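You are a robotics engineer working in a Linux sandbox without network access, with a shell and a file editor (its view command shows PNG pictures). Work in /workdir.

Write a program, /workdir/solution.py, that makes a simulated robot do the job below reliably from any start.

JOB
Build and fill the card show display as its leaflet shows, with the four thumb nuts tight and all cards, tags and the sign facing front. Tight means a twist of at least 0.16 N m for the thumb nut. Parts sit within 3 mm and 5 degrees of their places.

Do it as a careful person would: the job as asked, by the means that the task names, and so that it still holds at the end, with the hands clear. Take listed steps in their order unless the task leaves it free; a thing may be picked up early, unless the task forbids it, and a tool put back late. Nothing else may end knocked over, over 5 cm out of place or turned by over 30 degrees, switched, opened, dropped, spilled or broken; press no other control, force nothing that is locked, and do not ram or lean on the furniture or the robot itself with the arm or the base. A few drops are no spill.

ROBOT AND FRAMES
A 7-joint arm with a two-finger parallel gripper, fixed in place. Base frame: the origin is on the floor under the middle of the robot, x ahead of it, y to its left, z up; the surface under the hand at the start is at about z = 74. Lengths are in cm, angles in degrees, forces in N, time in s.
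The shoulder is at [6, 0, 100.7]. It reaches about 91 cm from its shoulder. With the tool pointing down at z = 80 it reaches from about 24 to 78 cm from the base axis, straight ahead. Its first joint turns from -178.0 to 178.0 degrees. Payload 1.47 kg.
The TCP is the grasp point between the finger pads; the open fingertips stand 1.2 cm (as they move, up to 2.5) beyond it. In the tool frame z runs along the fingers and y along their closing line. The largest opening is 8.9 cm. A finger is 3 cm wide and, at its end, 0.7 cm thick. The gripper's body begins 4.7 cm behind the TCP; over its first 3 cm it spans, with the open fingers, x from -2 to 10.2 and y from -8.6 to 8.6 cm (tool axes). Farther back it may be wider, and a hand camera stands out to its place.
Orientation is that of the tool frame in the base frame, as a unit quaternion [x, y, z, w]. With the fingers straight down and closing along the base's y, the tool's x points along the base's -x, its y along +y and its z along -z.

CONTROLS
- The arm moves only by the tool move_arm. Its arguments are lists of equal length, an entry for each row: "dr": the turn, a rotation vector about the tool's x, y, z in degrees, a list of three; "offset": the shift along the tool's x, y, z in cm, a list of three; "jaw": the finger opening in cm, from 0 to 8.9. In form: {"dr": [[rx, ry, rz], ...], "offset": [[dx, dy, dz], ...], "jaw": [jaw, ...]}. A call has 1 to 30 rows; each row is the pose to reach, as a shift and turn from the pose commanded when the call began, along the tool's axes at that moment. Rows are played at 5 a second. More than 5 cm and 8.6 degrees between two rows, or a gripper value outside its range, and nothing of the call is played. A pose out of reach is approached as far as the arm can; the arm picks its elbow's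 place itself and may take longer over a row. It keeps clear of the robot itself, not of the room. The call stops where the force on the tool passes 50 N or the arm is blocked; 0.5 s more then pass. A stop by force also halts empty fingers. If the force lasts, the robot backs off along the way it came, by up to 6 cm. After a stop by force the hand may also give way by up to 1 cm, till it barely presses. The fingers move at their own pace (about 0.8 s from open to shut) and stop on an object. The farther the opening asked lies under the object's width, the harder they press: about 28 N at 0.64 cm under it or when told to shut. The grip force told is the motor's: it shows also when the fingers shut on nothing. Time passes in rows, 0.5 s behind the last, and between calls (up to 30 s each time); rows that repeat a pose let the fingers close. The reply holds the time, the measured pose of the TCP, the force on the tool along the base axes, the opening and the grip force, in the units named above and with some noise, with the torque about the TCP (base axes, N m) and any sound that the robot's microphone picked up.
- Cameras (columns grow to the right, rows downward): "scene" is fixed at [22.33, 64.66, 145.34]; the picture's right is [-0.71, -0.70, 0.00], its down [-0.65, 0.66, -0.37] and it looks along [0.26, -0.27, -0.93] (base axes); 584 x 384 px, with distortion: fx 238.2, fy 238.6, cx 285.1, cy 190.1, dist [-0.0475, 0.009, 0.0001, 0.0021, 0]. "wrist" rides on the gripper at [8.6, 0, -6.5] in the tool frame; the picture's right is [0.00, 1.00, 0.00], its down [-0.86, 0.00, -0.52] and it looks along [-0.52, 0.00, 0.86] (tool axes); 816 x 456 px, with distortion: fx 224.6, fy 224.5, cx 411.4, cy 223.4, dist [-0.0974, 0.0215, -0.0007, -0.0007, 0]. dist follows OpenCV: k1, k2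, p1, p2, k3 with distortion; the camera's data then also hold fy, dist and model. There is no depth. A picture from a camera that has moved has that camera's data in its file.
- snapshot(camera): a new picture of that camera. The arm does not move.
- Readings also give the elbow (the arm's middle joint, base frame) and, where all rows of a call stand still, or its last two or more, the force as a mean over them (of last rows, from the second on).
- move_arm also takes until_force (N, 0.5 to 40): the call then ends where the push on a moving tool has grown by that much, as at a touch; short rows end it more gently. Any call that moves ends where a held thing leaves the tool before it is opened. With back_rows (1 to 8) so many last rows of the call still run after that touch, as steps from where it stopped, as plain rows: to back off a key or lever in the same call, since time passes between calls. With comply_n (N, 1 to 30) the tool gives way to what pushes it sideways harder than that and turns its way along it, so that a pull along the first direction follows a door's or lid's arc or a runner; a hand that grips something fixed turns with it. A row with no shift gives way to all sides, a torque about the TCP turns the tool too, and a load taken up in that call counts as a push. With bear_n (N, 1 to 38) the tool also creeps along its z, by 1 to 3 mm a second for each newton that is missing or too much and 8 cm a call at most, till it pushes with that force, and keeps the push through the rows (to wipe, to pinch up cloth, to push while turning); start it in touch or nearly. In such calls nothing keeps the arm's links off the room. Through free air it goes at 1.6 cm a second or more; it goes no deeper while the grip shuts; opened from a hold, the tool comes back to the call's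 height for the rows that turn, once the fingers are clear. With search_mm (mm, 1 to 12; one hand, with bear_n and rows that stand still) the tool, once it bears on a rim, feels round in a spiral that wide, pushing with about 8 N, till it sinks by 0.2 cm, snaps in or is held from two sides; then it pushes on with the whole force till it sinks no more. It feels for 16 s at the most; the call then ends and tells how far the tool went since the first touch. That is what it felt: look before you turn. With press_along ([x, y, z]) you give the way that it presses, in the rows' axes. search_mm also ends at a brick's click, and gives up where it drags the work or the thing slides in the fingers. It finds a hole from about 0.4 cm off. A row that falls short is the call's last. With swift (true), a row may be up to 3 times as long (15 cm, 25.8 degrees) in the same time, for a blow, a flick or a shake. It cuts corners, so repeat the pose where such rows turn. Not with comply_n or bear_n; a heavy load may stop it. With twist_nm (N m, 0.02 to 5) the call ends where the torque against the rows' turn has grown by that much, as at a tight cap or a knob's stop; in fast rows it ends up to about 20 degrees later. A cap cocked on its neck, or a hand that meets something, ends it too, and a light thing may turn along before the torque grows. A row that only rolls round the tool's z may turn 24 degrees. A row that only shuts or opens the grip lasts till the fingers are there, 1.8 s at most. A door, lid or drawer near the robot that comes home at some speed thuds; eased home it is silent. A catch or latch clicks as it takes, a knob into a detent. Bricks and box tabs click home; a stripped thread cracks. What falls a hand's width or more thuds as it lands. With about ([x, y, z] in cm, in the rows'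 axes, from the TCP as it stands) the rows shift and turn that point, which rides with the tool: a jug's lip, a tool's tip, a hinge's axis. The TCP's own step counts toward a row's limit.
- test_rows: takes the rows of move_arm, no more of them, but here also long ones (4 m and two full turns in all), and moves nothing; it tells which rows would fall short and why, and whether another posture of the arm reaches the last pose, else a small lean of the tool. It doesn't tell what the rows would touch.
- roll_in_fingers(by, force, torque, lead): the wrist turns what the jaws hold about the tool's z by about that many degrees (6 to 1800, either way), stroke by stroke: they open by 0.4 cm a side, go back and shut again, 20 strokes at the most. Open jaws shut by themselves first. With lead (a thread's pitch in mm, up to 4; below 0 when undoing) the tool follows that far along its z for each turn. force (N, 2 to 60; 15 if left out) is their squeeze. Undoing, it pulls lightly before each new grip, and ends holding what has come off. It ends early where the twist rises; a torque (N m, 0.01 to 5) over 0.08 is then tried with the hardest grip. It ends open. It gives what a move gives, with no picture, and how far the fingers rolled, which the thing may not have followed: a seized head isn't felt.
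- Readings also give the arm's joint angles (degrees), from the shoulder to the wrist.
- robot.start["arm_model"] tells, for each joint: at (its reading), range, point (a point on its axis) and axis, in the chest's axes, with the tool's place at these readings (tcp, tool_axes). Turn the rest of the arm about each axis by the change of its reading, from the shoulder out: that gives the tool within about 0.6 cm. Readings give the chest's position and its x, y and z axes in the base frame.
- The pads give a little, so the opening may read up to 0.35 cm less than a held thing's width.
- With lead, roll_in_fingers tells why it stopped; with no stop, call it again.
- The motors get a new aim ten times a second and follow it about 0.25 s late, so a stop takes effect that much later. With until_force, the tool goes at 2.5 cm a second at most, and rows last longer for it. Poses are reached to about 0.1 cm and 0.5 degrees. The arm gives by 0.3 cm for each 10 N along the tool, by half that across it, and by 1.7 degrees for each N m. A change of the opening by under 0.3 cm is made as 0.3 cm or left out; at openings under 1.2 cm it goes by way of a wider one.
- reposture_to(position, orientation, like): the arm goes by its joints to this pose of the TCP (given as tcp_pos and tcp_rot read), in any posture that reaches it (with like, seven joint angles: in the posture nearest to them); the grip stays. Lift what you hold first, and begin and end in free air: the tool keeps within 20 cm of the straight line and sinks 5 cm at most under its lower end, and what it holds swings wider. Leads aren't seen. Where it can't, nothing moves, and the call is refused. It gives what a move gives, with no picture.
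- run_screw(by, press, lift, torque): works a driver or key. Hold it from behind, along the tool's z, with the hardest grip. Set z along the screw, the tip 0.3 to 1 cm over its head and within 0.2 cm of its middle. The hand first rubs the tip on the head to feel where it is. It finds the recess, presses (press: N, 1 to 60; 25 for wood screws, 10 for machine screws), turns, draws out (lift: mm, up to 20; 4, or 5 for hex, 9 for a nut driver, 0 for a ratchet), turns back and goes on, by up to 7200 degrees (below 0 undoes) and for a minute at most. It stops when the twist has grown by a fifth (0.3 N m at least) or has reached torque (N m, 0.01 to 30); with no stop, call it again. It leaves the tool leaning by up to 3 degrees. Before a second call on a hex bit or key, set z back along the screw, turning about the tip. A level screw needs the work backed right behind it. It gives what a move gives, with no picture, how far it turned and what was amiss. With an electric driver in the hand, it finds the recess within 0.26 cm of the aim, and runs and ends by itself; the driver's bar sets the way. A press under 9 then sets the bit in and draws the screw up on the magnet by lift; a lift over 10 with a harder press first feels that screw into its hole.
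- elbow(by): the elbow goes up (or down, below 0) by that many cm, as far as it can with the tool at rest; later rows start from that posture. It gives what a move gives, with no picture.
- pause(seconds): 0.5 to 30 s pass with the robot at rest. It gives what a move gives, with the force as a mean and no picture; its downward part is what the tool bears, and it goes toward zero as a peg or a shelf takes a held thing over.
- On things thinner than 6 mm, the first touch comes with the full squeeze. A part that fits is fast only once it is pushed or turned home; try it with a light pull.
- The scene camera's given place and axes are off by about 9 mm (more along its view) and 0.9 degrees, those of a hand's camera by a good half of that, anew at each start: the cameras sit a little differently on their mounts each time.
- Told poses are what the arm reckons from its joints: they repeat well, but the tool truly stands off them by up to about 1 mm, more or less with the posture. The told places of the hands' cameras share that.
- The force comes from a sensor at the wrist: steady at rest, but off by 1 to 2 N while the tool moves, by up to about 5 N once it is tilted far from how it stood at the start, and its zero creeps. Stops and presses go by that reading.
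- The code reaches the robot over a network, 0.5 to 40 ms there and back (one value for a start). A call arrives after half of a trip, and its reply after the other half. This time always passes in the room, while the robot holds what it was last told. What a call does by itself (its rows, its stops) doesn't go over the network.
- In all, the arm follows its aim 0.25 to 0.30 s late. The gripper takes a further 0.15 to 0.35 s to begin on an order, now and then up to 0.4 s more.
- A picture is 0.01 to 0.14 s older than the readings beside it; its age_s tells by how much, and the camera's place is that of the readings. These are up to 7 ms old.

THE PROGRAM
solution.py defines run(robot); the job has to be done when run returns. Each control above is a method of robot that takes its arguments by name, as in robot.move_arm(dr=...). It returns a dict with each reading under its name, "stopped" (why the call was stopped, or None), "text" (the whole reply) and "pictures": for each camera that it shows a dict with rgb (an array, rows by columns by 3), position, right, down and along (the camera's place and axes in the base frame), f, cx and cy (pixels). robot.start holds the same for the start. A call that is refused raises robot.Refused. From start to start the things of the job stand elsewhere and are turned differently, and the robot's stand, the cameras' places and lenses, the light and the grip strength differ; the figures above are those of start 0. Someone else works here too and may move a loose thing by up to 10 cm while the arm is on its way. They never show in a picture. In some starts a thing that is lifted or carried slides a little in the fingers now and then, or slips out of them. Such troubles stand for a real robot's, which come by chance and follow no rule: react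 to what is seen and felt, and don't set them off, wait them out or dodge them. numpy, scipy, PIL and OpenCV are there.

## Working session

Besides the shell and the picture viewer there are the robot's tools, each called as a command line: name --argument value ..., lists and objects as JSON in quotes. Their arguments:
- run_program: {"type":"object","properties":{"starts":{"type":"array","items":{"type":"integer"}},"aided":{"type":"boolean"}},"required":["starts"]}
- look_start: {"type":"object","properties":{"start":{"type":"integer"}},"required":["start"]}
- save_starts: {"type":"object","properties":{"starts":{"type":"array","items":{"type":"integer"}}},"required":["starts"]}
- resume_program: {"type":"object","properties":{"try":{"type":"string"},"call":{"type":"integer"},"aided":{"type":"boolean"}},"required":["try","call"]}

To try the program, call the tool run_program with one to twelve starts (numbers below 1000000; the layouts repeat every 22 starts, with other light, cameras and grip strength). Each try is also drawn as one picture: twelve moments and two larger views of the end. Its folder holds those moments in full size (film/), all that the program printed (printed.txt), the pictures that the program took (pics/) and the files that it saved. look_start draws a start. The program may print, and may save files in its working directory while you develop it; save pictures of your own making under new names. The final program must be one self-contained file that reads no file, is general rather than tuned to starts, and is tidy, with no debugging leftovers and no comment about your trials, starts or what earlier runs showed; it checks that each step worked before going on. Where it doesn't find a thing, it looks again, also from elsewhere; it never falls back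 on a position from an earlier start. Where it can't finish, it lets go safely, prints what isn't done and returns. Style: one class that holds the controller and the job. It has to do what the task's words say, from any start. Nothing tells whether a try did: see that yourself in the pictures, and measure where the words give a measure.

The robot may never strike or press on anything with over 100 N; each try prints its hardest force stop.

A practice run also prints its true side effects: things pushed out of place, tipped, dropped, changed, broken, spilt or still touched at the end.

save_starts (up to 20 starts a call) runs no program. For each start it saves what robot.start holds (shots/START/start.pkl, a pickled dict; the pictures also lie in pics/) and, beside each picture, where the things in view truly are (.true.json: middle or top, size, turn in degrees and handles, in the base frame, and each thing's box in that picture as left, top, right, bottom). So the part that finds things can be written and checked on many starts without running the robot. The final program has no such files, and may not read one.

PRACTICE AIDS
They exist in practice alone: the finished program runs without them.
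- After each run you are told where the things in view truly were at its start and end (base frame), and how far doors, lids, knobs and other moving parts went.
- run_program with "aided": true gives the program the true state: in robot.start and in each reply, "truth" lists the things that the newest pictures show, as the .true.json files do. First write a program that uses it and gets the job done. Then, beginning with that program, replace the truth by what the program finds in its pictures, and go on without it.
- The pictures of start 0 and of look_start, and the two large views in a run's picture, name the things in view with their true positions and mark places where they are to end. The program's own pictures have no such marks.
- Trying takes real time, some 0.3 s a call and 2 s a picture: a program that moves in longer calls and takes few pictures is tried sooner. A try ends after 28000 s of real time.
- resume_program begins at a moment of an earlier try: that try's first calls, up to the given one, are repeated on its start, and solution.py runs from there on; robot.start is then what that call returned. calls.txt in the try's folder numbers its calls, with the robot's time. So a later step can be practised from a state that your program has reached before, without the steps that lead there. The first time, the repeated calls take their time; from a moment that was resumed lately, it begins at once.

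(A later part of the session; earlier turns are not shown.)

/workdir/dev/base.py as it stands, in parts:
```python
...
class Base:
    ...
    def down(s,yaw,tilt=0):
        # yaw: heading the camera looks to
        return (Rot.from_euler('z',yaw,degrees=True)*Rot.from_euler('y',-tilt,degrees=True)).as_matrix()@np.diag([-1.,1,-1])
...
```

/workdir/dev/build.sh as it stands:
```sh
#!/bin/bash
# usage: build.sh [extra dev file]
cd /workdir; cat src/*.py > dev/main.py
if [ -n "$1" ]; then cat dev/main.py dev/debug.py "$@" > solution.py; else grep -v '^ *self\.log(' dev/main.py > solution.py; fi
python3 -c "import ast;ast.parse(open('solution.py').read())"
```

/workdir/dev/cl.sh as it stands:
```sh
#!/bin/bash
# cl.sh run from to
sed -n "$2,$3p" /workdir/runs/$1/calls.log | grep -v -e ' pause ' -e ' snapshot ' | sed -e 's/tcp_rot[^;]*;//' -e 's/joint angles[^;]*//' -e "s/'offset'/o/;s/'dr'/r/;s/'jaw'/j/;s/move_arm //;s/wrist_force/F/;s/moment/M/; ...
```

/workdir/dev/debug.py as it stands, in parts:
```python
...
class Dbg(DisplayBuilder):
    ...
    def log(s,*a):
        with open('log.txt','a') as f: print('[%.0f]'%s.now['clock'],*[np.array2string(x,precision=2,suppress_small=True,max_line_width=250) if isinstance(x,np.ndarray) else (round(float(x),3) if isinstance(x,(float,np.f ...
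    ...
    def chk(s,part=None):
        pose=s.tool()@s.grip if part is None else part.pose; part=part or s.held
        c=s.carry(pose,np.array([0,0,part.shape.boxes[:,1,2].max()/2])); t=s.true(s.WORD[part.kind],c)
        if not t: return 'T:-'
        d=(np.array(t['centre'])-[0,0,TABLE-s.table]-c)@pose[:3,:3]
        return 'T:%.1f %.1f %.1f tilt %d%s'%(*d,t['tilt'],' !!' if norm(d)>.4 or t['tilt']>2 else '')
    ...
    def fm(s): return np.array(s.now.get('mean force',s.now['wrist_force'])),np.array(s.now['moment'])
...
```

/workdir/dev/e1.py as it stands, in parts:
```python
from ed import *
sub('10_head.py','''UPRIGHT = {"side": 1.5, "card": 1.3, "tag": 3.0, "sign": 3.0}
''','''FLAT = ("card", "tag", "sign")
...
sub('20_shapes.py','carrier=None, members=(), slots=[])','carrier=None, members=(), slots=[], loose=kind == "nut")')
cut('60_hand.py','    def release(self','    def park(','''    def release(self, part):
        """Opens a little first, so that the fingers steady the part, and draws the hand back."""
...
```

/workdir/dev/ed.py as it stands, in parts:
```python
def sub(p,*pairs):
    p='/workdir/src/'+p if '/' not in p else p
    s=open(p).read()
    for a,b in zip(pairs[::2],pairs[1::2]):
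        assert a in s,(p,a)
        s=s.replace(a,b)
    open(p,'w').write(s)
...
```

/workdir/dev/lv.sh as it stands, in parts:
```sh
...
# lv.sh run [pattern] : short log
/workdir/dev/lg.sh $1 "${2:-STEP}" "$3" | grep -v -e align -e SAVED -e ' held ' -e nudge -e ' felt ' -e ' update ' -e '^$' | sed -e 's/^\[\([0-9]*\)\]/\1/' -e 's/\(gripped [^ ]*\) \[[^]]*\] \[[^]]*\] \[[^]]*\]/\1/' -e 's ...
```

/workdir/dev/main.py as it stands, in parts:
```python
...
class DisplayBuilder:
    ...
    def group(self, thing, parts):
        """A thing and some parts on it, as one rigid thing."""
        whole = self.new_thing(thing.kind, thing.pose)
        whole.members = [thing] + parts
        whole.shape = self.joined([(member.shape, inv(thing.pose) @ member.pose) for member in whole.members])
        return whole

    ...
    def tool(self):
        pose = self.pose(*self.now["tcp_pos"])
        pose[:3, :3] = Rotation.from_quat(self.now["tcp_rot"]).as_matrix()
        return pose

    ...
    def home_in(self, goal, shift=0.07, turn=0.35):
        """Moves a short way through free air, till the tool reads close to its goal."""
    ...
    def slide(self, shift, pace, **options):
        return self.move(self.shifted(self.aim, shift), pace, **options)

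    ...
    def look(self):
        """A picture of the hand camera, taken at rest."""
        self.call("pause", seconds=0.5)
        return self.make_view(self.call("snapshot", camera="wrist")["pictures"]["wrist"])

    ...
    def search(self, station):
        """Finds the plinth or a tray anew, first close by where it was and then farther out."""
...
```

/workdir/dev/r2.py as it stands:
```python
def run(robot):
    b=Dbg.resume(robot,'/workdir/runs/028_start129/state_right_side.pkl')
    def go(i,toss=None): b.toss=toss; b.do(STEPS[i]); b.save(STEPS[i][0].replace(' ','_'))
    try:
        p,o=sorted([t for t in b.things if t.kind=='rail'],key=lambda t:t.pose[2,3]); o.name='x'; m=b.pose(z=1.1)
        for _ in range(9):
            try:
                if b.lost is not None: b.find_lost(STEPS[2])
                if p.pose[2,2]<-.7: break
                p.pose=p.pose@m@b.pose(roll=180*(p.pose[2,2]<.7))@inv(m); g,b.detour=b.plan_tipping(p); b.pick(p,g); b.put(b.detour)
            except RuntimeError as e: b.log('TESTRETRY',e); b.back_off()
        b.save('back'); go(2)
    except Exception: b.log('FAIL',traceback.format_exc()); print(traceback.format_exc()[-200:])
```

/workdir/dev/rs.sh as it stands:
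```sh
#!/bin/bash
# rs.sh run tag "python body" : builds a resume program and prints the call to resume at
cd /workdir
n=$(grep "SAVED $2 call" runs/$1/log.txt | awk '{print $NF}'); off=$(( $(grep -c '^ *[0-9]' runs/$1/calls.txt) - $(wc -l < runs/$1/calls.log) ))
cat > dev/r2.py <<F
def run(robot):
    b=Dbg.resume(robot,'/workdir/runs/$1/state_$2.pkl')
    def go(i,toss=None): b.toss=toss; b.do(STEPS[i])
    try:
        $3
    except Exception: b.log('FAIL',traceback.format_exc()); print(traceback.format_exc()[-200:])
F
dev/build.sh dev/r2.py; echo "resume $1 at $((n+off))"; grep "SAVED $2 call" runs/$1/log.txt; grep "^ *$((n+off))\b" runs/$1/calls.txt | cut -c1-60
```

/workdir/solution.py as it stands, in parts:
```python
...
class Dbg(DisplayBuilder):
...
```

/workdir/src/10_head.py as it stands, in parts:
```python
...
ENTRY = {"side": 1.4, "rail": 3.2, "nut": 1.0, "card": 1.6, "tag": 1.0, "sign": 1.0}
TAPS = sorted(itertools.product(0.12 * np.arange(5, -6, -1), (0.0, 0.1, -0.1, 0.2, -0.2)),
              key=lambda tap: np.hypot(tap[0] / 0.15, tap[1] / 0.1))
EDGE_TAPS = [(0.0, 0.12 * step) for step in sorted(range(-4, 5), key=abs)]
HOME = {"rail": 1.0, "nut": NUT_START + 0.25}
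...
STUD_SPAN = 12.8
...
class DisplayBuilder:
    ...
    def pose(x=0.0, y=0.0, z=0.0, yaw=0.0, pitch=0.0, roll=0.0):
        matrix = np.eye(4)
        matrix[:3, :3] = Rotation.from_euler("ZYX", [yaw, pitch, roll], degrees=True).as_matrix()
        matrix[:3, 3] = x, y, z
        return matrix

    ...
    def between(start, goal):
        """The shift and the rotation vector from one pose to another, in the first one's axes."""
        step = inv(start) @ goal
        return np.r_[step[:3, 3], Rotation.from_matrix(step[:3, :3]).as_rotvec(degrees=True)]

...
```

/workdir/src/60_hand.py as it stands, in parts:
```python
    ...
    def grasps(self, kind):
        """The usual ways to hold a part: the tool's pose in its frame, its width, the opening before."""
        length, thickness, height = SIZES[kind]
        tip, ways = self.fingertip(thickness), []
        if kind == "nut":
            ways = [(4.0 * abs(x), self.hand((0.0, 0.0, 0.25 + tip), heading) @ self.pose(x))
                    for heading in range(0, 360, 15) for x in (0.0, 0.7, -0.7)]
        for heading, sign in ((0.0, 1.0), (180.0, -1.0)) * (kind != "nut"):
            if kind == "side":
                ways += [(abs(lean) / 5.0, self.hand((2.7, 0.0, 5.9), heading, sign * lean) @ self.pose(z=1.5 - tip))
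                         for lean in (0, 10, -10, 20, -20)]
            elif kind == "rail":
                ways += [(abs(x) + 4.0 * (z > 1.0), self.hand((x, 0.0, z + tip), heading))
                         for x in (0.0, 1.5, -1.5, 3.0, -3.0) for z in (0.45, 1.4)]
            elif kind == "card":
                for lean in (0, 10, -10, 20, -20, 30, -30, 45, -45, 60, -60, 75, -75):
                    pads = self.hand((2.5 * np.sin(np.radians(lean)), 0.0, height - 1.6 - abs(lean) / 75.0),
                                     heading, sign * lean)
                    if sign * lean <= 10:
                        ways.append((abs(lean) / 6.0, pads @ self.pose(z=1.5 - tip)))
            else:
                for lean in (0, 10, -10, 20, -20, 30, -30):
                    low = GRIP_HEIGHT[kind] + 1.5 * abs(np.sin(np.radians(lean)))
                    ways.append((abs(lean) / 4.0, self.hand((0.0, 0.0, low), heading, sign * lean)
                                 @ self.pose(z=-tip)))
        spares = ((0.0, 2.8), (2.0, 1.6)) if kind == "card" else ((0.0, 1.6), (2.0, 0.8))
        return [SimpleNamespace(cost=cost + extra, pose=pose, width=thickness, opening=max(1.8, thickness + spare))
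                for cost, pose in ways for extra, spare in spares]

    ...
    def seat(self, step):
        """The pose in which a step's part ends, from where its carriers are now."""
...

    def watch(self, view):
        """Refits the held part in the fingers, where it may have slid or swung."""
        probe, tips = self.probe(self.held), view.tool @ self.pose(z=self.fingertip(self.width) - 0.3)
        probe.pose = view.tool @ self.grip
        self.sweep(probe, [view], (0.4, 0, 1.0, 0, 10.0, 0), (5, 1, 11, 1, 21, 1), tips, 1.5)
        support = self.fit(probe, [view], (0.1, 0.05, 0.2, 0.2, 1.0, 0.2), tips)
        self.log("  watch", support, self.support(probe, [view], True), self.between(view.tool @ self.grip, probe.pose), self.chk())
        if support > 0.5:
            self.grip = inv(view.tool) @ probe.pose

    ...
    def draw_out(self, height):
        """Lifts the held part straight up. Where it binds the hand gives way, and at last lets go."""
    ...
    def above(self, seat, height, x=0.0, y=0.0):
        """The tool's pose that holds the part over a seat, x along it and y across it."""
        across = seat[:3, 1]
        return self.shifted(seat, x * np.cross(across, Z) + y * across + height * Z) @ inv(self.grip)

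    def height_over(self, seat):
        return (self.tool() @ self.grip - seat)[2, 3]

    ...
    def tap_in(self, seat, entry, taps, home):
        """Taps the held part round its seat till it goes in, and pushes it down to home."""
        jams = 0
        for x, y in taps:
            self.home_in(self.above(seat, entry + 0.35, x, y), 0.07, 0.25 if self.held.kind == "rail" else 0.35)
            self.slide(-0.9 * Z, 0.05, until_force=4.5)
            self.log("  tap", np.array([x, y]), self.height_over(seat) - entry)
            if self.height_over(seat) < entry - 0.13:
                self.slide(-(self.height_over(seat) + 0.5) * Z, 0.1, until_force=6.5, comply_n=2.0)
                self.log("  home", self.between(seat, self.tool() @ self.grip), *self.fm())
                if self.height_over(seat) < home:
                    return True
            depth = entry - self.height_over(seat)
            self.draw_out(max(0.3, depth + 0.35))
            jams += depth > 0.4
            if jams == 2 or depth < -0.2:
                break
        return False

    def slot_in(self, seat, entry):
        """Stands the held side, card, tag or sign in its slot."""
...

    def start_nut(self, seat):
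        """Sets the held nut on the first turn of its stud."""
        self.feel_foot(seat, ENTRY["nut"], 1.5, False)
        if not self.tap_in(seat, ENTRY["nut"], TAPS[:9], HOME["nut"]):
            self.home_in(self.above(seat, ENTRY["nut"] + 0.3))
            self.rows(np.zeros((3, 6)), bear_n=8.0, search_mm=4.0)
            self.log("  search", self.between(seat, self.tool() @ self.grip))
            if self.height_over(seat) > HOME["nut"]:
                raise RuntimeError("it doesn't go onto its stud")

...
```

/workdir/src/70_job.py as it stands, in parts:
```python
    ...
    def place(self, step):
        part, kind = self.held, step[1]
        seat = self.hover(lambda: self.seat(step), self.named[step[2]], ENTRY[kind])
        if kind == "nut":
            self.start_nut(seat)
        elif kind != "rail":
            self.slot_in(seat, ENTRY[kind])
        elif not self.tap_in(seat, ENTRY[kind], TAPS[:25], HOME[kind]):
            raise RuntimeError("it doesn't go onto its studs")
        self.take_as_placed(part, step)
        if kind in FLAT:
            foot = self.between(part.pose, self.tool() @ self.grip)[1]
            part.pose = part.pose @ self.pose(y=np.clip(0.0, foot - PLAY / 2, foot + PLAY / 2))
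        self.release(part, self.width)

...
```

```bash
cd /workdir; dev/cl.sh 033_start144 228 262 330
```

```text
229 follow {o: (5, [-0.11, -0.0, 6.15]), r: (5, [0.09, -0.05, 0.59]), j: (5, 0.0)} | t: 683.2 ; p: [36.87, 40.33, 90.28] ;  F: [0.4, 0.0, -1.1] ; M: [-0.02, 0.06, -0.01] ; w: 2.81 ; ff: 27.7 ; 
232 follow {o: (2, [0.02, -0.01, 0.59]), r: (2, [0.09, -0.19, -0.06]), j: (2, 0.0), 'until_force': 7.0} | t: 685.4 ; p: [36.92, 40.39, 89.73] ;  F: [0.6, 0.1, -1.3] ; M: [-0.02, 0.09, 0.0] ; w: 2.81 ; ff: 27.8 ; 
233 follow {o: (2, [-0.0, 0.01, -0.01]), r: (2, [0.06, 0.1, -0.02]), j: (2, 0.0), 'until_force': 7.0} | t: 686.3 ; p: [36.91, 40.38, 89.74] ;  F: [0.6, 0.1, -1.3] ; M: [-0.03, 0.09, 0.0] ; w: 2.81 ; ff: 28.1 ; 
234 follow {o: (20, [0.0, -0.0, 0.9]), r: (20, [0.0, -0.0, -0.0]), j: (20, 0.0), 'until_force': 4.5} | t: 690.9 ; p: [36.93, 40.37, 88.93] ;  F: [0.7, 0.8, 1.4] ; M: [-0.2, 0.33, 0.0] ; w: 2.81 ; ff: 28.2 ; 
235 follow {o: (30, [0.02, 0.0, 2.93]), r: (30, [-0.0, 0.0, -0.0]), j: (30, 0.0), 'until_force': 6.5, 'comply_n': 2.0} | t: 693.8 ; p: [36.96, 40.4, 88.18] ;  F: [0.7, 0.6, 1.2] ; M: [-0.15, 0.18, -0.05] ; w: 2.81 ; ff: 27.9 ; ; stopped in row 13: the force on the tool changed by as much as was asked; the commanded pose now lies
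236 follow {o: (9, [-0.01, -0.01, -1.57]), r: (9, [0.0, 0.0, -0.0]), j: (9, 0.0), 'comply_n': 2.0, 'until_force': 4.0} | t: 695.3 ; p: [36.92, 40.45, 88.47] ;  F: [0.3, 1.5, -4.6] ; M: [-0.09, 0.03, 0.12] ; w: 2.81 ; ff: 27.8 ; ; stopped in row 5: the force on the tool changed by as much as was asked; the commanded pose now lies
237 draw_out {o: (5, [0.0, 0.0, 0.0]), r: (5, [0.0, 0.0, 0.0]), j: (5, 0.0), 'comply_n': 2.0} | t: 696.8 ; p: [36.93, 40.45, 88.51] ;  F: [-0.1, 1.7, -4.2] ; mean force: [0.03, 1.6, -4.46] ; M: [-0.03, 0.1, 0.17] ; w: 2.81 ; ff: 27.8 ; 
238 follow {o: (8, [-0.0, -0.0, -1.27]), r: (8, [0.0, -0.0, -0.0]), j: (8, 0.0), 'comply_n': 2.0, 'until_force': 4.0} | t: 699.0 ; p: [36.94, 40.49, 89.97] ;  F: [-0.2, 1.7, -0.9] ; M: [0.04, 0.03, 0.21] ; w: 2.81 ; ff: 28.0 ; 
239 follow {o: (2, [0.08, 0.1, 0.08]), r: (2, [-0.15, -0.08, 0.4]), j: (2, 0.0), 'until_force': 7.0} | t: 699.9 ; p: [36.92, 40.5, 89.9] ;  F: [-2.6, 2.5, -0.2] ; M: [0.09, -0.03, 0.38] ; w: 2.81 ; ff: 28.1 ; 
240 follow {o: (2, [0.03, 0.05, 0.05]), r: (2, [0.05, -0.11, 0.14]), j: (2, 0.0), 'until_force': 7.0} | t: 700.9 ; p: [36.92, 40.49, 89.86] ;  F: [-2.7, 2.5, 0.3] ; M: [0.06, -0.08, 0.37] ; w: 2.81 ; ff: 28.5 ; 
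241 follow {o: (2, [0.03, 0.05, 0.04]), r: (2, [0.05, -0.15, 0.14]), j: (2, 0.0), 'until_force': 7.0} | t: 701.8 ; p: [36.95, 40.43, 89.83] ;  F: [-2.6, 3.5, 0.6] ; M: [0.05, -0.07, 0.45] ; w: 2.81 ; ff: 28.3 ; 
242 follow {o: (2, [0.02, 0.02, 0.03]), r: (2, [-0.07, -0.12, 0.14]), j: (2, 0.0), 'until_force': 7.0} | t: 702.8 ; p: [36.95, 40.42, 89.83] ;  F: [-2.8, 3.1, 0.7] ; M: [0.07, -0.09, 0.42] ; w: 2.81 ; ff: 27.9 ; 
243 follow {o: (20, [0.0, 0.0, 0.9]), r: (20, [0.0, -0.0, -0.0]), j: (20, 0.0), 'until_force': 4.5} | t: 705.3 ; p: [36.94, 40.44, 89.47] ;  F: [-2.2, 2.0, 0.1] ; M: [-0.08, 0.06, 0.25] ; w: 2.81 ; ff: 28.1 ; ; stopped in row 10: the force on the tool changed by as much as was asked; the commanded pose now lies on the row's line
244 follow {o: (3, [-0.0, -0.0, -0.3]), r: (3, [0.0, -0.0, 0.0]), j: (3, 0.0), 'comply_n': 2.0, 'until_force': 4.0} | t: 706.3 ; p: [36.95, 40.38, 89.47] ;  F: [0.0, 1.2, -1.3] ; M: [-0.03, -0.11, 0.1] ; w: 2.81 ; ff: 27.9 ; ; stopped in row 3: the force on the tool changed by as much as was asked; the commanded pose now lies on
245 draw_out {o: (5, [0.0, 0.0, 0.0]), r: (5, [0.0, 0.0, 0.0]), j: (5, 0.0), 'comply_n': 2.0} | t: 707.9 ; p: [36.93, 40.47, 89.48] ;  F: [1.8, 2.5, -2.2] ; mean force: [0.02, 1.54, -0.97] ; M: [-0.03, 0.09, 0.2] ; w: 2.81 ; ff: 27.9 ; 
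246 follow {o: (3, [-0.0, 0.0, -0.3]), r: (3, [0.0, 0.0, 0.0]), j: (3, 0.0), 'comply_n': 2.0, 'until_force': 4.0} | t: 708.9 ; p: [36.93, 40.51, 89.52] ;  F: [-0.2, 1.0, -1.1] ; M: [-0.02, 0.06, 0.12] ; w: 2.81 ; ff: 27.6 ; ; stopped in row 3: the force on the tool changed by as much as was asked; the commanded pose now lies on 
247 draw_out {o: (5, [0.0, 0.0, 0.0]), r: (5, [0.0, 0.0, 0.0]), j: (5, 0.0), 'comply_n': 2.0} | t: 710.4 ; p: [36.92, 40.5, 89.49] ;  F: [0.3, 1.5, -0.9] ; mean force: [0.2, 1.51, -0.88] ; M: [0.04, 0.03, 0.18] ; w: 2.81 ; ff: 27.7 ; 
248 follow {o: (3, [-0.0, 0.0, -0.26]), r: (3, [-0.0, -0.0, -0.0]), j: (3, 0.0), 'comply_n': 2.0, 'until_force': 4.0} | t: 711.6 ; p: [36.93, 40.47, 89.76] ;  F: [-0.3, 1.7, -1.2] ; M: [0.05, 0.0, 0.22] ; w: 2.81 ; ff: 28.1 ; 
249 follow {o: (2, [-0.17, 0.13, 0.01]), r: (2, [0.04, 0.08, 0.98]), j: (2, 0.0), 'until_force': 7.0} | t: 712.5 ; p: [36.84, 40.36, 89.8] ;  F: [1.8, 3.5, -1.7] ; M: [0.08, 0.02, 0.37] ; w: 2.81 ; ff: 27.3 ; 
250 follow {o: (2, [-0.02, 0.01, 0.02]), r: (2, [-0.12, -0.09, 0.02]), j: (2, 0.0), 'until_force': 7.0} | t: 713.5 ; p: [36.85, 40.35, 89.8] ;  F: [1.8, 3.4, -1.8] ; M: [0.06, 0.02, 0.35] ; w: 2.81 ; ff: 28.5 ; 
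251 follow {o: (2, [-0.02, 0.01, 0.02]), r: (2, [-0.12, -0.09, 0.02]), j: (2, 0.0), 'until_force': 7.0} | t: 714.4 ; p: [36.85, 40.35, 89.78] ;  F: [1.0, 3.1, -0.4] ; M: [0.06, -0.12, 0.3] ; w: 2.81 ; ff: 28.4 ; 
252 follow {o: (20, [0.0, 0.0, 0.9]), r: (20, [-0.0, -0.0, -0.0]), j: (20, 0.0), 'until_force': 4.5} | t: 717.6 ; p: [36.91, 40.27, 89.45] ;  F: [2.1, 3.1, -0.5] ; M: [0.0, 0.08, 0.22] ; w: 2.81 ; ff: 27.7 ; ; stopped in row 13: the force on the tool changed by as much as was asked; the commanded pose now lies on the row's line,
253 follow {o: (3, [-0.0, -0.0, -0.3]), r: (3, [-0.0, -0.0, 0.0]), j: (3, 0.0), 'comply_n': 2.0, 'until_force': 4.0} | t: 718.8 ; p: [36.8, 40.2, 89.52] ;  F: [2.0, 2.8, -3.6] ; M: [0.08, -0.03, 0.31] ; w: 2.81 ; ff: 27.8 ; 
254 follow {o: (2, [0.16, -0.21, -0.24]), r: (2, [0.33, -0.05, -0.05]), j: (2, 0.0), 'until_force': 7.0} | t: 719.7 ; p: [36.83, 40.44, 89.77] ;  F: [-0.4, 0.0, -4.8] ; M: [-0.19, 0.04, 0.04] ; w: 2.81 ; ff: 27.5 ; 
255 follow {o: (2, [0.02, 0.0, 0.01]), r: (2, [0.06, 0.06, -0.06]), j: (2, 0.0), 'until_force': 7.0} | t: 720.6 ; p: [36.83, 40.47, 89.81] ;  F: [-0.9, 0.0, -4.9] ; M: [-0.21, 0.07, 0.05] ; w: 2.81 ; ff: 27.7 ; 
256 follow {o: (2, [0.02, 0.01, 0.02]), r: (2, [0.02, 0.05, -0.06]), j: (2, 0.0), 'until_force': 7.0} | t: 721.6 ; p: [36.88, 40.49, 89.76] ;  F: [-1.3, 0.0, -4.4] ; M: [-0.18, 0.2, 0.06] ; w: 2.81 ; ff: 27.6 ; 
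257 follow {o: (2, [0.0, 0.01, 0.0]), r: (2, [0.01, 0.13, -0.06]), j: (2, 0.0), 'until_force': 7.0} | t: 722.5 ; p: [36.89, 40.49, 89.76] ;  F: [-1.4, 0.1, -4.3] ; M: [-0.17, 0.21, 0.06] ; w: 2.81 ; ff: 27.9 ; 
258 follow {o: (19, [0.01, -0.0, 0.9]), r: (19, [0.0, 0.0, 0.0]), j: (19, 0.0), 'until_force': 4.5} | t: 726.0 ; p: [36.86, 40.54, 89.48] ;  F: [-0.4, 1.0, -0.2] ; M: [-0.16, -0.02, 0.06] ; w: 2.81 ; ff: 27.8 ; ; stopped in row 15: the force on the tool changed by as much as was asked; the commanded pose now lies on the row's li
259 follow {o: (3, [-0.0, 0.0, -0.3]), r: (3, [-0.0, 0.0, 0.0]), j: (3, 0.0), 'comply_n': 2.0, 'until_force': 4.0} | t: 727.1 ; p: [36.91, 40.47, 89.59] ;  F: [-1.3, 0.0, -4.5] ; M: [-0.21, 0.14, 0.07] ; w: 2.81 ; ff: 27.9 ; 
260 follow {o: (2, [-0.0, 0.27, -0.04]), r: (2, [0.23, 0.06, -0.01]), j: (2, 0.0), 'until_force': 7.0} | t: 728.1 ; p: [36.92, 40.19, 89.61] ;  F: [-2.1, 0.2, -4.9] ; M: [-0.22, 0.21, 0.09] ; w: 2.81 ; ff: 28.0 ; 
261 follow {o: (2, [0.02, -0.02, -0.05]), r: (2, [0.01, 0.13, 0.06]), j: (2, 0.0), 'until_force': 7.0} | t: 729.0 ; p: [36.95, 40.21, 89.65] ;  F: [-2.7, 0.0, -4.9] ; M: [-0.22, 0.25, 0.11] ; w: 2.81 ; ff: 27.8 ; 
262 follow {o: (2, [0.0, -0.02, -0.04]), r: (2, [0.01, 0.17, 0.06]), j: (2, 0.0), 'until_force': 7.0} | t: 730.0 ; p: [36.93, 40.24, 89.68] ;  F: [-2.9, 0.4, -4.9] ; M: [-0.25, 0.39, 0.12] ; w: 2.81 ; ff: 28.0 ; 
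```

```bash
cd /workdir; for d in runs/02[5-9]* runs/03*; do [ -f $d/log.txt ] && awk -v d=${d#runs/} '/STEP/{s=$3" "$4; p=($4=="rail")} p&&/ tap /{printf "%s %s tap %s\n", d, s, $0} p&&/ home /{printf "%s %s %s\n", d, s, $0}' $d/log.txt; done | sed -e 's/  */ /g;s/\[ /[/g;s/ \]/]/g;s/\([ [-]\)0\./\1./g' | awk '{k=$1" "$2; if(k!=l){printf "\n%s:",k}; l=k; $1="";$2="";$3="";printf "%s",$0}' | sed -e 's/tap \[[0-9]*\] tap//g; s/\[[0-9]*\] home/H/g' | cut -c1-170 | head -120
```

```text
027_start118 lower:    [. .] -.51   H [-.03 -.1 .01 -.08 .04 .01] [-.4 .1 .7] [-.14 -.02 -.03]
027_start118 upper:    [. .] -.605   H [-.03 . .13 -.17 .39 .11] [-.3 .4 .2] [-.01 -.04 .06]
027_start120 lower:    [. .] -.524   H [-. .1 .02 .02 -.15 -.01] [.8 .3 .5] [.05 .17 .04]
027_start120 upper:    [. .] -.56   H [.04 .15 .19 -.09 .35 .06] [-1.1 .1 -.6] [-.02 .1 -.14]
028_start121 lower:    [. .] -.122    [.12 .] -.172   H [.13 .01 3.03 -.03 .03 .25] [.3 -.4 .5] [-.14 .03 .03]    [-.12 .] -.052    [. .1] -.112    [. -.1] -.152   H [.02
028_start122 lower:    [. .] -.627   H [.05 .01 -.01 -.11 .08 .06] [-.2 -.7 .3] [.08 .05 .02]
028_start122 upper:    [. .] -.567   H [.06 .03 -.06 -.1 .13 .1] [-1.9 -4.1 7.8] [.03 .15 .05]
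028_start123 lower:    [. .] -.493   H [.06 -.02 -. -.14 .01 -.16] [.8 -.6 .2] [.18 .13 .]
028_start123 upper:    [. .] -.561   H [.01 -.02 -.07 .12 .11 .21] [.8 -1.3 5.8] [-.01 .29 .01]
028_start124 lower:    [. .] -.55   H [.09 -.03 .01 .06 -.16 .02] [-.1 -.2 .7] [-.04 .05 .02]
028_start124 upper:    [. .] -.115    [.12 .] -.055    [-.12 .] -.575   H [-.09 .04 -.04 -.17 -.15 -.04] [-.4 -1. 1.2] [.05 .04 -.01]
028_start125 lower:    [. .] -.522   H [.04 -.02 -.02 .09 .1 -.06] [-.1 .4 -.3] [-.14 -.05 -.02]
028_start125 upper:    [. .] -.118    [.12 .] -.128    [-.12 .] -.097    [. .1] -.107    [. -.1] -.127    [.12 .1] -.187   H [.21 .07 -.15 .13 .17 .18] [.2 -.5 1.2] [.13 
028_start126 lower:    [. .] -.493   H [.06 .03 -.01 -.04 -.16 -.04] [-.5 -.4 -.5] [.05 -.09 -.01]
028_start126 upper:    [. .] -.538   H [.04 .01 .03 -.07 -.37 .14] [-.5 . .1] [. -.09 .]
028_start127 lower:    [. .] -.492   H [-.01 -.06 .04 -.16 .01 -.16] [-.1 -.1 -.2] [-.1 -.03 -.02]
028_start127 upper:    [. .] -.52   H [-.03 .06 .06 -.04 .3 .07] [.1 .4 -.2] [-.11 .02 -.02]
028_start128 lower:    [. .] -.56   H [.08 -.02 -. .16 -.22 .15] [.9 .2 1.] [.09 .12 .03]
028_start130 lower:    [. .] -.518   H [.05 .01 .04 -.11 .18 .02] [-.4 .2 -.1] [.01 -.14 -.02]
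028_start130 upper:    [. .] -.512   H [.12 .02 -.09 .04 -.03 .02] [.2 .3 .1] [.07 -.04 .01]
028_start131 lower:    [. .] -.53   H [.05 .03 .01 .23 -.21 -.12] [.3 . .2] [.13 -.05 -.02]
028_start131 upper:    [. .] -.547   H [.04 -.05 .03 -.11 -.13 .13] [.2 .2 .] [.09 -.03 -.01]
028_start132 lower:    [. .] -.547   H [.03 -.05 . -.32 .23 -.03] [.2 .4 .4] [-.08 .03 .01]
028_start132 upper:    [. .] -.505   H [-.05 -.1 .06 -.4 .33 .1] [.1 -.3 .6] [.11 .11 .02]
032_start129 lower:    [. .] -.521   H [-.1 .01 -. .09 . -.08] [-.5 . .9] [. .17 -.05]
033_start133 lower:    [. .] -.535   H [.06 -.13 . -.22 -.05 .12] [.5 -1.1 1.5] [.2 .24 .05]
033_start133 upper:    [. .] -.579   H [.05 -.09 . -.17 .09 .1] [.7 -.3 .8] [-.03 .1 -.01]
033_start134 lower:    [. .] -.585   H [.08 .04 . .08 .07 .06] [-.4 -.3 .1] [.08 -.09 .01]
033_start134 upper:    [. .] -.558   H [.04 -.01 .02 -.14 .12 .33] [-1.5 -1.2 1.1] [.14 -.15 .]
033_start135 lower:    [. .] -.573   H [-.02 -.03 -.06 -.05 .17 -.28] [-.7 -.7 5.7] [-.07 -.11 .02]
033_start135 upper:    [. .] -.544   H [.01 -.04 -. -.25 .21 .28] [-.8 -.6 1.5] [-.03 -.11 -.03]
033_start136 lower:    [. .] -.544   H [.1 -.03 .02 .07 -.02 -.19] [-.3 -.7 .4] [.12 -.04 .01]
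033_start136 upper:    [. .] -.186   H [-.06 -.01 -.03 -.23 -.12 -.1] [.1 .6 1.1] [-.12 .04 .01]
033_start137 lower:    [. .] -.541   H [-. -.13 -. -.32 .3 -.16] [-.4 .3 .4] [-.07 -.07 -.02]
033_start137 upper:    [. .] -.503   H [-. -.01 -.03 .14 .33 -.24] [-.1 .2 .8] [.02 . .03]
033_start138 lower:    [. .] -.158   H [.13 -.05 3.06 -.22 -.09 .48] [-.1 -.8 .7] [.24 .08 .02]    [.12 .] -.169   H [.18 -.06 3.03 -.01 -.23 .07] [.2 -.3 .4] [-.01 -.05 
033_start138 upper:    [. .] -.206   H [-.02 . -.19 .36 -.97 .07] [-.7 -.4 .6] [.03 -.05 -.01]
033_start139 lower:    [. .] -.567   H [-.01 .07 . .13 -.1 .19] [.3 -.4 .1] [-.03 -.12 -.04]
033_start139 upper:    [. .] -.564   H [-.05 .05 .03 -.19 -.13 -.12] [-.9 -.4 -.6] [.12 .21 .]
033_start140 lower:    [. .] -.599   H [.06 -.03 -.07 .31 -.01 -.01] [-1.8 .6 8.8] [-.03 .21 .04]
033_start140 upper:    [. .] -.509   H [-. -.03 .03 .24 .26 .3] [-.4 -.1 -.2] [-.03 .02 .]
033_start141 lower:    [. .] -.528   H [.05 -.08 -.04 -.11 .13 .04] [.4 -.2 .3] [.01 .13 -.01]
033_start141 upper:    [. .] -.109    [.12 .] -.009    [-.12 .] -.519   H [-.07 -.07 -.04 -.15 .27 -.08] [-.1 -.1 .2] [-.05 .01 -.01]
033_start142 lower:    [. .] -.075    [.12 .] -.065    [-.12 .] -.584   H [-.08 .07 -.06 .06 .03 .19] [-2.1 -.3 8.3] [.18 .12 .09]
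033_start142 upper:    [. .] -.585   H [-.02 .01 -.19 .19 -.08 .06] [-.5 .4 5.2] [-.19 -.07 .02]
033_start143 lower:    [. .] -.6   H [.05 .07 -.01 .05 -. .15] [-.5 -.8 .3] [.18 -.04 .02]
033_start143 upper:    [. .] -.551   H [-.03 .09 .06 .57 .2 .12] [. -.3 .5] [.05 -.02 -.03]
033_start144 lower:    [. .] -.518   H [.07 .04 -.01 .18 -.12 -.36] [.2 -.6 .5] [.05 .18 .01]
033_start144 upper:    [. .] -.474   H [.04 .05 1.98 .27 .1 -.05] [.7 .6 1.2] [-.15 .18 -.05]    [.12 .] .066    [-.12 .] .046    [. .1] .076    [. -.1] .306
```

```bash
cd /workdir; cat > dev/t11.py <<'E'
import re,glob,ast,numpy as np
from scipy.spatial.transform import Rotation as R
def val(l,k): 
    m=re.search(k+r': (\[[^]]*\])',l); return np.array(ast.literal_eval(m.group(1)))
for d in sorted(glob.glob('runs/028*')+glob.glob('runs/033*')):
    L=open(d+'/calls.log').read().split('\n'); out=[]
    for i,l in enumerate(L):
        if "'until_force': 4.5" in l and re.search(r'gripper_width: 2\.[78]',l):
            p=L[i-1]; Rm=R.from_quat(val(l,'tcp_rot')).as_matrix()
            dF=val(l,'wrist_force')-val(p,'wrist_force'); dM=(val(l,'moment')-val(p,'moment'))@Rm
            dz=val(l,'tcp_pos')[2]-val(p,'tcp_pos')[2]
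            out.append('%s%.2f F%.1f M%.2f'%('S' if 'stopped' in l else '',dz,dF[2],dM[1]))
    print(d[5:],' | '.join(out))
E
python3 dev/t11.py | cut -c1-330; for r in 028_start121 033_start138; do sed -n '/STEP lower rail/,/STEP lower left/p' runs/$r/log.txt | grep -e tap -e home -e align -e watch | cut -c1-110; done
```

```text
028_start121 S-0.53 F-1.1 M0.25 | S-0.51 F1.4 M0.11 | S-0.40 F2.6 M-0.31 | S-0.46 F1.7 M-0.09 | S-0.51 F1.1 M-0.00 | S-0.56 F1.0 M-0.02 | S-0.60 F1.5 M-0.11 | S-0.42 F1.0 M0.02 | S-0.47 F1.6 M0.07 | S-0.77 F1.5 M0.02 | S-0.42 F0.8 M0.19 | S-0.78 F1.4 M-0.03 | S-0.41 F-1.3 M0.36 | S-0.53 F1.3 M-0.01 | S-0.31 F1.3 M0.26 | S-0.35 F
028_start122 -0.95 F0.0 M-0.00 | -0.92 F0.2 M0.02
028_start123 -0.83 F0.0 M-0.05 | -0.88 F0.2 M0.01
028_start124 -0.91 F0.5 M-0.01 | S-0.43 F1.3 M-0.05 | S-0.37 F1.4 M-0.12 | -0.95 F0.2 M-0.08
028_start125 -0.90 F0.0 M0.01 | S-0.49 F1.5 M0.12 | S-0.45 F1.6 M-0.02 | S-0.42 F2.3 M0.27 | S-0.46 F1.9 M0.05 | S-0.50 F1.2 M0.06 | S-0.53 F1.3 M-0.03
028_start126 -0.87 F-0.1 M-0.03 | -0.89 F0.2 M-0.02
028_start127 -0.85 F0.0 M0.06 | -0.87 F0.2 M0.00
028_start128 -0.89 F-0.2 M0.01
028_start129 
028_start130 -0.87 F-0.1 M-0.00 | -0.84 F0.2 M0.03
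028_start131 -0.94 F0.2 M0.03 | -0.89 F0.0 M0.01
028_start132 -0.88 F0.0 M0.01 | -0.87 F0.3 M-0.03
033_start133 -0.89 F0.2 M0.01 | -0.89 F0.2 M-0.01
033_start134 -0.96 F0.0 M0.01 | -0.91 F0.2 M-0.01
033_start135 -0.92 F0.1 M0.05 | -0.90 F-0.1 M-0.01
033_start136 -0.91 F0.1 M-0.01 | S-0.56 F0.1 M-0.01
033_start137 -0.86 F0.4 M0.00 | -0.90 F0.1 M0.01
033_start138 S-0.46 F1.7 M0.13 | S-0.51 F1.5 M-0.05 | -0.88 F0.5 M-0.00 | S-0.58 F1.9 M-0.26
033_start139 -0.88 F0.0 M-0.01 | -0.90 F0.8 M-0.19
033_start140 -0.94 F0.4 M0.07 | -0.87 F-0.2 M0.01
033_start141 -0.90 F0.3 M-0.05 | S-0.45 F1.1 M-0.11 | S-0.37 F1.7 M-0.23 | -0.84 F0.1 M0.01
033_start142 S-0.42 F1.5 M0.05 | S-0.42 F1.2 M0.08 | -0.91 F0.1 M0.03 | -0.89 F0.1 M0.00
033_start143 -0.98 F0.1 M-0.01 | -0.91 F0.3 M0.01
033_start144 -0.90 F0.3 M-0.03 | -0.81 F2.7 M-0.28 | S-0.36 F-0.6 M-0.19 | S-0.33 F-0.1 M-0.21 | S-0.28 F4.1 M0.22 | S0.02 F2.5 M0.28
[218]   align plinth 0.728 0.362 [ 0.06 -0.08 -0.03  0.15  0.05 -0.06]
[220]   watch 0.884 1.0 [-0.02 -0.06 -0.41  0.05  0.03 -0.12] T:0.1 -0.0 -0.4 tilt 0 !!
[220]   align plinth 0.933 0.69 [-0.04  0.04 -0.01  0.02 -0.04  0.06]
[228]   tap [0. 0.] -0.122
[237]   tap [0.12 0.  ] -0.172
[238]   home [ 0.13  0.01  3.03 -0.03  0.03  0.25] [ 0.3 -0.4  0.5] [-0.14  0.03  0.03]
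[247]   tap [-0.12  0.  ] -0.052
[255]   tap [0.  0.1] -0.112
[263]   tap [ 0.  -0.1] -0.152
[265]   home [ 0.02 -0.08  3.02 -0.11  0.44 -0.07] [ 0.3 -0.5  0.3] [0.07 0.05 0.  ]
[272]   tap [0.12 0.1 ] -0.212
[273]   home [ 0.08  0.1   2.95  0.14  0.35 -0.07] [ 0.2 -0.5  0.1] [ 0.1   0.06 -0.03]
[280]   tap [ 0.12 -0.1 ] -0.262
[281]   home [ 0.11 -0.07  2.92  0.22  0.43  0.09] [ 0.3 -0.7  0.4] [0.03 0.03 0.03]
[288]   tap [-0.12  0.1 ] -0.082
[293]   tap [-0.12 -0.1 ] -0.152
[295]   home [-0.01 -0.11  3.04  0.29  0.03  0.17] [ 0.8 -1.1  0. ] [-0.01  0.07  0.03]
[304]   tap [0.24 0.  ] -0.442
[306]   home [ 0.25  0.02  2.68  0.23  1.08 -0.07] [ 1.  -0.8 -0.5] [0.17 0.06 0.04]
[315]   tap [-0.24  0.  ] -0.072
[322]   tap [0.24 0.1 ] -0.452
[323]   home [ 0.25  0.08  2.7   0.15  0.84 -0.24] [ 0.3 -0.8  0.4] [ 0.15  0.07 -0.01]
[329]   align plinth 0.785 0.507 [-0.13 -0.03 -0.    0.06 -0.11 -0.13]
[332]   watch 0.899 1.0 [-0.15  0.    0.09 -0.    7.63  0.01] T:0.1 0.1 0.1 tilt 7 !!
[332]   align plinth 0.953 0.767 [ 0.01  0.    0.    0.01 -0.04  0.02]
[339]   tap [0. 0.] -0.059
[348]   tap [0.12 0.  ] -0.171
[349]   home [ 0.14  0.01  3.04  0.29  0.35 -0.01] [ 0.3 -0.7  0.3] [0.07 0.04 0.01]
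[356]   tap [-0.12  0.  ] 0.072
[363]   tap [0.  0.1] -0.02
[369]   tap [ 0.  -0.1] -0.039
[376]   tap [0.12 0.1 ] -0.121
[384]   tap [ 0.12 -0.1 ] -0.12
[392]   tap [-0.12  0.1 ] 0.022
[400]   tap [-0.12 -0.1 ] 0.042
[409]   tap [0.24 0.  ] -0.241
[410]   home [ 0.23 -0.04  2.92 -0.03  0.52 -0.03] [ 0.3 -0.8  0.2] [0.14 0.07 0.  ]
[418]   tap [-0.24  0.  ] 0.113
[426]   tap [0.24 0.1 ] -0.232
[428]   home [ 0.23  0.08  2.88 -0.02  0.69 -0.03] [-0.2 -0.3  0.1] [ 0.11  0.07 -0.11]
[436]   tap [ 0.24 -0.1 ] -0.311
[438]   home [ 0.24 -0.06  2.87 -0.12  0.44  0.13] [ 0.4 -1.1  0. ] [0.08 0.03 0.  ]
[446]   tap [-0.24  0.1 ] 0.053
[453]   tap [-0.24 -0.1 ] 0.031
[461]   tap [0.  0.2] -0.079
[470]   tap [ 0.  -0.2] -0.22
[472]   home [ 0.08 -0.2   2.93 -0.03  0.2  -0.03] [ 0.4 -0.5  0.1] [0.   0.03 0.04]
[480]   tap [0.12 0.2 ] -0.311
[481]   home [ 0.15  0.19  2.83 -0.01  0.36 -0.35] [-0.1 -0.6 -0.1] [ 0.09  0.06 -0.02]
[491]   tap [ 0.12 -0.2 ] -0.38
[492]   home [ 0.18 -0.12  2.77 -0.18  0.53 -0.2 ] [ 0.4 -0.8  0.1] [0.17 0.06 0.02]
[498]   tap [-0.12  0.2 ] -0.137
[499]   home [-0.08  0.23  3.04  0.23 -0.37 -0.5 ] [ 0.2 -0.4 -0.5] [ 0.01  0.06 -0.05]
[507]   tap [-0.12 -0.2 ] -0.189
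[509]   home [-0.05 -0.17  3.01  0.22 -0.05 -0.17] [ 0.5 -0.7 -0.1] [-0.03  0.04  0.04]
[517]   tap [0.36 0.  ] -0.331
[519]   home [ 0.26  0.06  2.5   0.16  1.17 -0.18] [ 0.8 -0.4 -1. ] [0.14 0.01 0.05]
[531]   align plinth 0.073 0.066 [-0.3  -0.11 -0.01  0.   -0.   -0.75]
[576]   align plinth 0.067 0.081 [-0.63  0.13  0.01  0.02 -0.01 -1.46]
[622]   align plinth 0.063 0.092 [-0.07 -0.13  0.02 -0.01  0.01 -0.44]
[668]   align plinth 0.081 0.092 [-0.1  -0.12  0.01 -0.01 -0.   -0.27]
[712]   align plinth 0.053 0.054 [-0.21  0.43  0.02  0.01  0.   -0.22]
[758]   align plinth 0.042 0.068 [ 0.03 -0.08  0.    0.01 -0.   -0.71]
[309]   align plinth 0.879 0.725 [ 0.04 -0.01 -0.   -0.01  0.03  0.04]
[312]   watch 0.852 0.5 [-0.39 -0.04 -0.14  0.   -0.74 -0.12] T:-0.1 -0.1 0.1 tilt 1
[312]   align plinth 0.928 0.611 [-0.04  0.01 -0.04  0.08 -0.01  0.03]
[320]   tap [0. 0.] -0.158
[322]   home [ 0.13 -0.05  3.06 -0.22 -0.09  0.48] [-0.1 -0.8  0.7] [0.24 0.08 0.02]
[331]   tap [0.12 0.  ] -0.169
[332]   home [ 0.18 -0.06  3.03 -0.01 -0.23  0.07] [ 0.2 -0.3  0.4] [-0.01 -0.05  0.  ]
[342]   tap [-0.12  0.  ] -0.52
[350]   home [-0.17 -0.02 -0.17 -0.17 -0.19  0.07] [-1.  -4.9  8.4] [-0.04 -0.07  0.02]
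[356]   align plinth 0.885 0.588 [-0.01 -0.01 -0.03  0.12  0.01 -0.03]
```

```bash
cd /workdir; cat > /tmp/e.py <<'E'
import sys; sys.path.insert(0,'/workdir/dev')
from ed import *
sub('10_head.py','''EDGE_TAPS = [''','''RAIL_TAPS = sorted(itertools.product(0.12 * np.arange(3, -4, -1), (0.0, 0.1, -0.1), (0.0, 0.4, -0.4)),
                   key=lambda tap: norm(np.divide(tap, (0.15, 0.1, 0.38))))[:25]
EDGE_TAPS = [''')
sub('60_hand.py','''    def watch(self, view):
        """Refits the held part in the fingers, where it may have slid or swung."""''','''    def watch(self, view, slack=0.4):
        """Refits the held part in the fingers, where it may have swung, sunk or slid aside by slack."""''',
'(0.4, 0, 1.0, 0, 10.0, 0), (5, 1, 11, 1, 21, 1)','(slack, 0, 1.0, 0, 10.0, 0), (5, 1, 11, 1, 21, 1)',
'(0.1, 0.05, 0.2, 0.2, 1.0, 0.2), tips)','(slack / 4, 0.05, 0.2, 0.2, 1.0, 0.2), tips)',
'''self.home_in(self.above(seat, entry + 0.35, x, y), 0.07, 0.25 if self.held.kind == "rail" else 0.35)''',
'''self.home_in(self.above(seat, entry + 0.35, x, y))''',
'''    def start_nut(self, seat):''','''    def set_rail(self, seat):
        """Taps the held rail round its studs till both are in its holes, and pushes it down.

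        With one end on a stud's top it can swing in the fingers unfelt, so a picture has to tell.
        """
        entry = ENTRY["rail"]
        for x, y, yaw in RAIL_TAPS:
            self.home_in(self.above(seat @ self.pose(yaw=yaw), entry + 0.35, x, y), 0.07, 0.25)
            self.slide(-0.9 * Z, 0.05, until_force=4.5)
            if self.height_over(seat) < entry - 0.13:
                self.slide((entry - 0.6 - self.height_over(seat)) * Z, 0.05, until_force=5.0)
                self.watch(self.look(), 0.04)
            depth, tilt = entry - self.height_over(seat), STUD_SPAN * abs((self.tool() @ self.grip)[2, 0])
            self.log("  tap", np.array([x, y, yaw]), depth, tilt, self.chk())
            if depth - tilt > 0.27:
                for force in (6.5, 15.0):
                    self.slide(-(self.height_over(seat) + 0.5) * Z, 0.1, until_force=force, comply_n=2.0)
                    self.log("  home", self.between(seat, self.tool() @ self.grip), *self.fm())
                    if self.height_over(seat) < HOME["rail"]:
                        return
                break
            self.draw_out(max(0.3, depth + tilt + 0.35))
            if depth < -0.2:
                break
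        raise RuntimeError("it doesn't go onto its studs")

    def start_nut(self, seat):''')
sub('70_job.py','''        elif kind != "rail":
            self.slot_in(seat, ENTRY[kind])
        elif not self.tap_in(seat, ENTRY[kind], TAPS[:25], HOME[kind]):
            raise RuntimeError("it doesn't go onto its studs")
''','''        elif kind == "rail":
            self.set_rail(seat)
        else:
            self.slot_in(seat, ENTRY[kind])
''')
E
python3 /tmp/e.py
cat > /tmp/body.txt <<'E'
o=b.set_rail
        def sr(seat): return o(seat@b.pose(yaw=0.55,y=-0.12))
        b.set_rail=sr
        g=b.grasps
        b.grasps=lambda k:[q for q in g(k) if k!='rail' or q.cost>=4]
        go(5)
E
dev/rs.sh 033_start144 lower_right_nut "$(cat /tmp/body.txt)"; cat dev/r2.py
```

```text
resume 033_start144 at 215
[658] SAVED lower_right_nut call 215
215 657.9 s snapshot
def run(robot):
    b=Dbg.resume(robot,'/workdir/runs/033_start144/state_lower_right_nut.pkl')
    def go(i,toss=None): b.toss=toss; b.do(STEPS[i])
    try:
        o=b.set_rail
        def sr(seat): return o(seat@b.pose(yaw=0.55,y=-0.12))
        b.set_rail=sr
        g=b.grasps
        b.grasps=lambda k:[q for q in g(k) if k!='rail' or q.cost>=4]
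        go(5)
    except Exception: b.log('FAIL',traceback.format_exc()); print(traceback.format_exc()[-200:])
```

resume_program --try "033_start144" --call 215 --aided true

```text
start 144: the program ran to its end; ended at 675 s after 11 calls; force stops 0; side effects: none; picture: runs/034_start144/film.png
truly, at the start (base frame, cm): display plinth middle [35.0, 47.2, 75.1], turned -164.0 degrees; slotted rail middle [56.3, 20.0, 76.0], turned 47.0 degrees; slotted rail middle [63.1, 14.4, 75.9], turned 37.0 degrees; stepped side middle [47.1, 19.0, 80.3], turned -43.0 degrees; stepped side middle [56.6, 29.3, 80.3], turned -43.0 degrees; red card slab middle [6.1, 73.4, 81.7], turned -45.0 degrees; blue card slab middle [-3.7, 63.7, 81.7], turned -45.0 degrees; yellow card slab middle [12.7, 79.8, 81.7], turned -45.0 degrees; green card slab middle [2.8, 70.1, 81.7], turned -45.0 degrees; purple card slab middle [9.4, 76.6, 81.7], turned -45.0 degrees; orange card slab middle [-0.5, 66.9, 81.7], turned -45.0 degrees; white price tag middle [8.9, 59.3, 77.0], turned -45.0 degrees; pink price tag middle [13.2, 63.5, 77.0], turned -45.0 degrees; teal price tag middle [4.7, 55.1, 77.0], turned -45.0 degrees; display sign middle [18.8, 69.3, 76.4], turned -45.0 degrees; thumb nut middle [40.3, 21.2, 75.6], turned 137.0 degrees
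truly, at the end (base frame, cm): display plinth middle [35.0, 47.2, 75.1], turned -164.0 degrees; slotted rail middle [35.4, 46.1, 79.5], turned 16.0 degrees; slotted rail middle [63.0, 14.5, 75.9], turned 36.0 degrees; stepped side middle [23.9, 39.6, 80.2], turned -164.0 degrees; stepped side middle [48.4, 46.8, 80.2], turned -164.0 degrees; red card slab middle [6.1, 73.4, 81.7], turned -45.0 degrees; blue card slab middle [-3.7, 63.7, 81.7], turned -45.0 degrees; yellow card slab middle [12.7, 79.8, 81.7], turned -45.0 degrees; green card slab middle [2.8, 70.1, 81.7], turned -45.0 degrees; purple card slab middle [9.4, 76.6, 81.7], turned -45.0 degrees; orange card slab middle [-0.5, 66.9, 81.7], turned -45.0 degrees; white price tag middle [8.9, 59.3, 77.0], turned -45.0 degrees; pink price tag middle [13.2, 63.5, 77.0], turned -45.0 degrees; teal price tag middle [4.7, 55.1, 77.0], turned -45.0 degrees; display sign middle [18.8, 69.3, 76.4], turned -45.0 degrees; thumb nut middle [40.3, 21.2, 75.6], turned 137.0 degrees
, in save
    pickle.dump(d,open('state_%s.pkl'%tag,'wb')); s.log('SAVED',tag,'call',s.ncall)
    ~~~~~~~~~~~^^^^^^^^^^^^^^^^^^^^^^^^^^^^^^^^^
AttributeError: Can't get local object 'run.<locals>.sr'
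```

```bash
cd /workdir; cat runs/034_start144/log.txt | cut -c1-200 | head; cat > /tmp/body.txt <<'E'
o=Dbg.set_rail; g=Dbg.grasps
        Dbg.set_rail=lambda s,seat: o(s,seat@b.pose(yaw=0.55,y=-0.12))
        Dbg.grasps=lambda s,k:[q for q in g(s,k) if k!='rail' or q.cost>=4]
        go(5)
E
dev/rs.sh 033_start144 lower_right_nut "$(cat /tmp/body.txt)"; grep -c set_rail solution.py
```

```text
[658] STEP upper rail
[658] pick None [0.   0.   3.88] [0.04 0.18 0.98] 2.8 4.4
[665]   update rail 0.923 1.0 [ 0.06  0.13  0.01  2.21  0.06 -0.08]
[673]   gripped 2.81 [ 0.36  0.17 -0.02] [-0.06  0.02  0.02] [ 0.01  0.02  0.03  0.36 -0.14  0.22] [  2.2  42.   10.3  87.4   4.3  58.9 -28.3]
[675] FAIL Traceback (most recent call last):
  File "solution.py", line 2097, in do
    return self.attempt(step)
           ~~~~~~~~~~~~^^^^^^
  File "solution.py", line 2076, in attempt
    self.fetch(step)
resume 033_start144 at 215
[658] SAVED lower_right_nut call 215
215 657.9 s snapshot
4
```

resume_program --try "033_start144" --call 215 --aided true

```text
start 144: the program ran to its end; ended at 704 s after 27 calls; force stops 0; side effects: none; picture: runs/035_start144/film.png
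truly, at the start (base frame, cm): display plinth middle [35.0, 47.2, 75.1], turned -164.0 degrees; slotted rail middle [56.3, 20.0, 76.0], turned 47.0 degrees; slotted rail middle [63.1, 14.4, 75.9], turned 37.0 degrees; stepped side middle [47.1, 19.0, 80.3], turned -43.0 degrees; stepped side middle [56.6, 29.3, 80.3], turned -43.0 degrees; red card slab middle [6.1, 73.4, 81.7], turned -45.0 degrees; blue card slab middle [-3.7, 63.7, 81.7], turned -45.0 degrees; yellow card slab middle [12.7, 79.8, 81.7], turned -45.0 degrees; green card slab middle [2.8, 70.1, 81.7], turned -45.0 degrees; purple card slab middle [9.4, 76.6, 81.7], turned -45.0 degrees; orange card slab middle [-0.5, 66.9, 81.7], turned -45.0 degrees; white price tag middle [8.9, 59.3, 77.0], turned -45.0 degrees; pink price tag middle [13.2, 63.5, 77.0], turned -45.0 degrees; teal price tag middle [4.7, 55.1, 77.0], turned -45.0 degrees; display sign middle [18.8, 69.3, 76.4], turned -45.0 degrees; thumb nut middle [40.3, 21.2, 75.6], turned 137.0 degrees
truly, at the end (base frame, cm): display plinth middle [35.0, 47.2, 75.1], turned -164.0 degrees; slotted rail middle [35.4, 46.1, 79.5], turned 16.0 degrees; slotted rail middle [37.0, 40.3, 83.5], turned 16.0 degrees; stepped side middle [23.9, 39.6, 80.2], turned -164.0 degrees; stepped side middle [48.4, 46.8, 80.2], turned -164.0 degrees; red card slab middle [6.1, 73.4, 81.7], turned -45.0 degrees; blue card slab middle [-3.7, 63.7, 81.7], turned -45.0 degrees; yellow card slab middle [12.7, 79.8, 81.7], turned -45.0 degrees; green card slab middle [2.8, 70.1, 81.7], turned -45.0 degrees; purple card slab middle [9.4, 76.6, 81.7], turned -45.0 degrees; orange card slab middle [-0.5, 66.9, 81.7], turned -45.0 degrees; white price tag middle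 [8.9, 59.3, 77.0], turned -45.0 degrees; pink price tag middle [13.2, 63.5, 77.0], turned -45.0 degrees; teal price tag middle [4.7, 55.1, 77.0], turned -45.0 degrees; display sign middle [18.8, 69.3, 76.4], turned -45.0 degrees; thumb nut middle [40.3, 21.2, 75.6], turned 137.0 degrees
```

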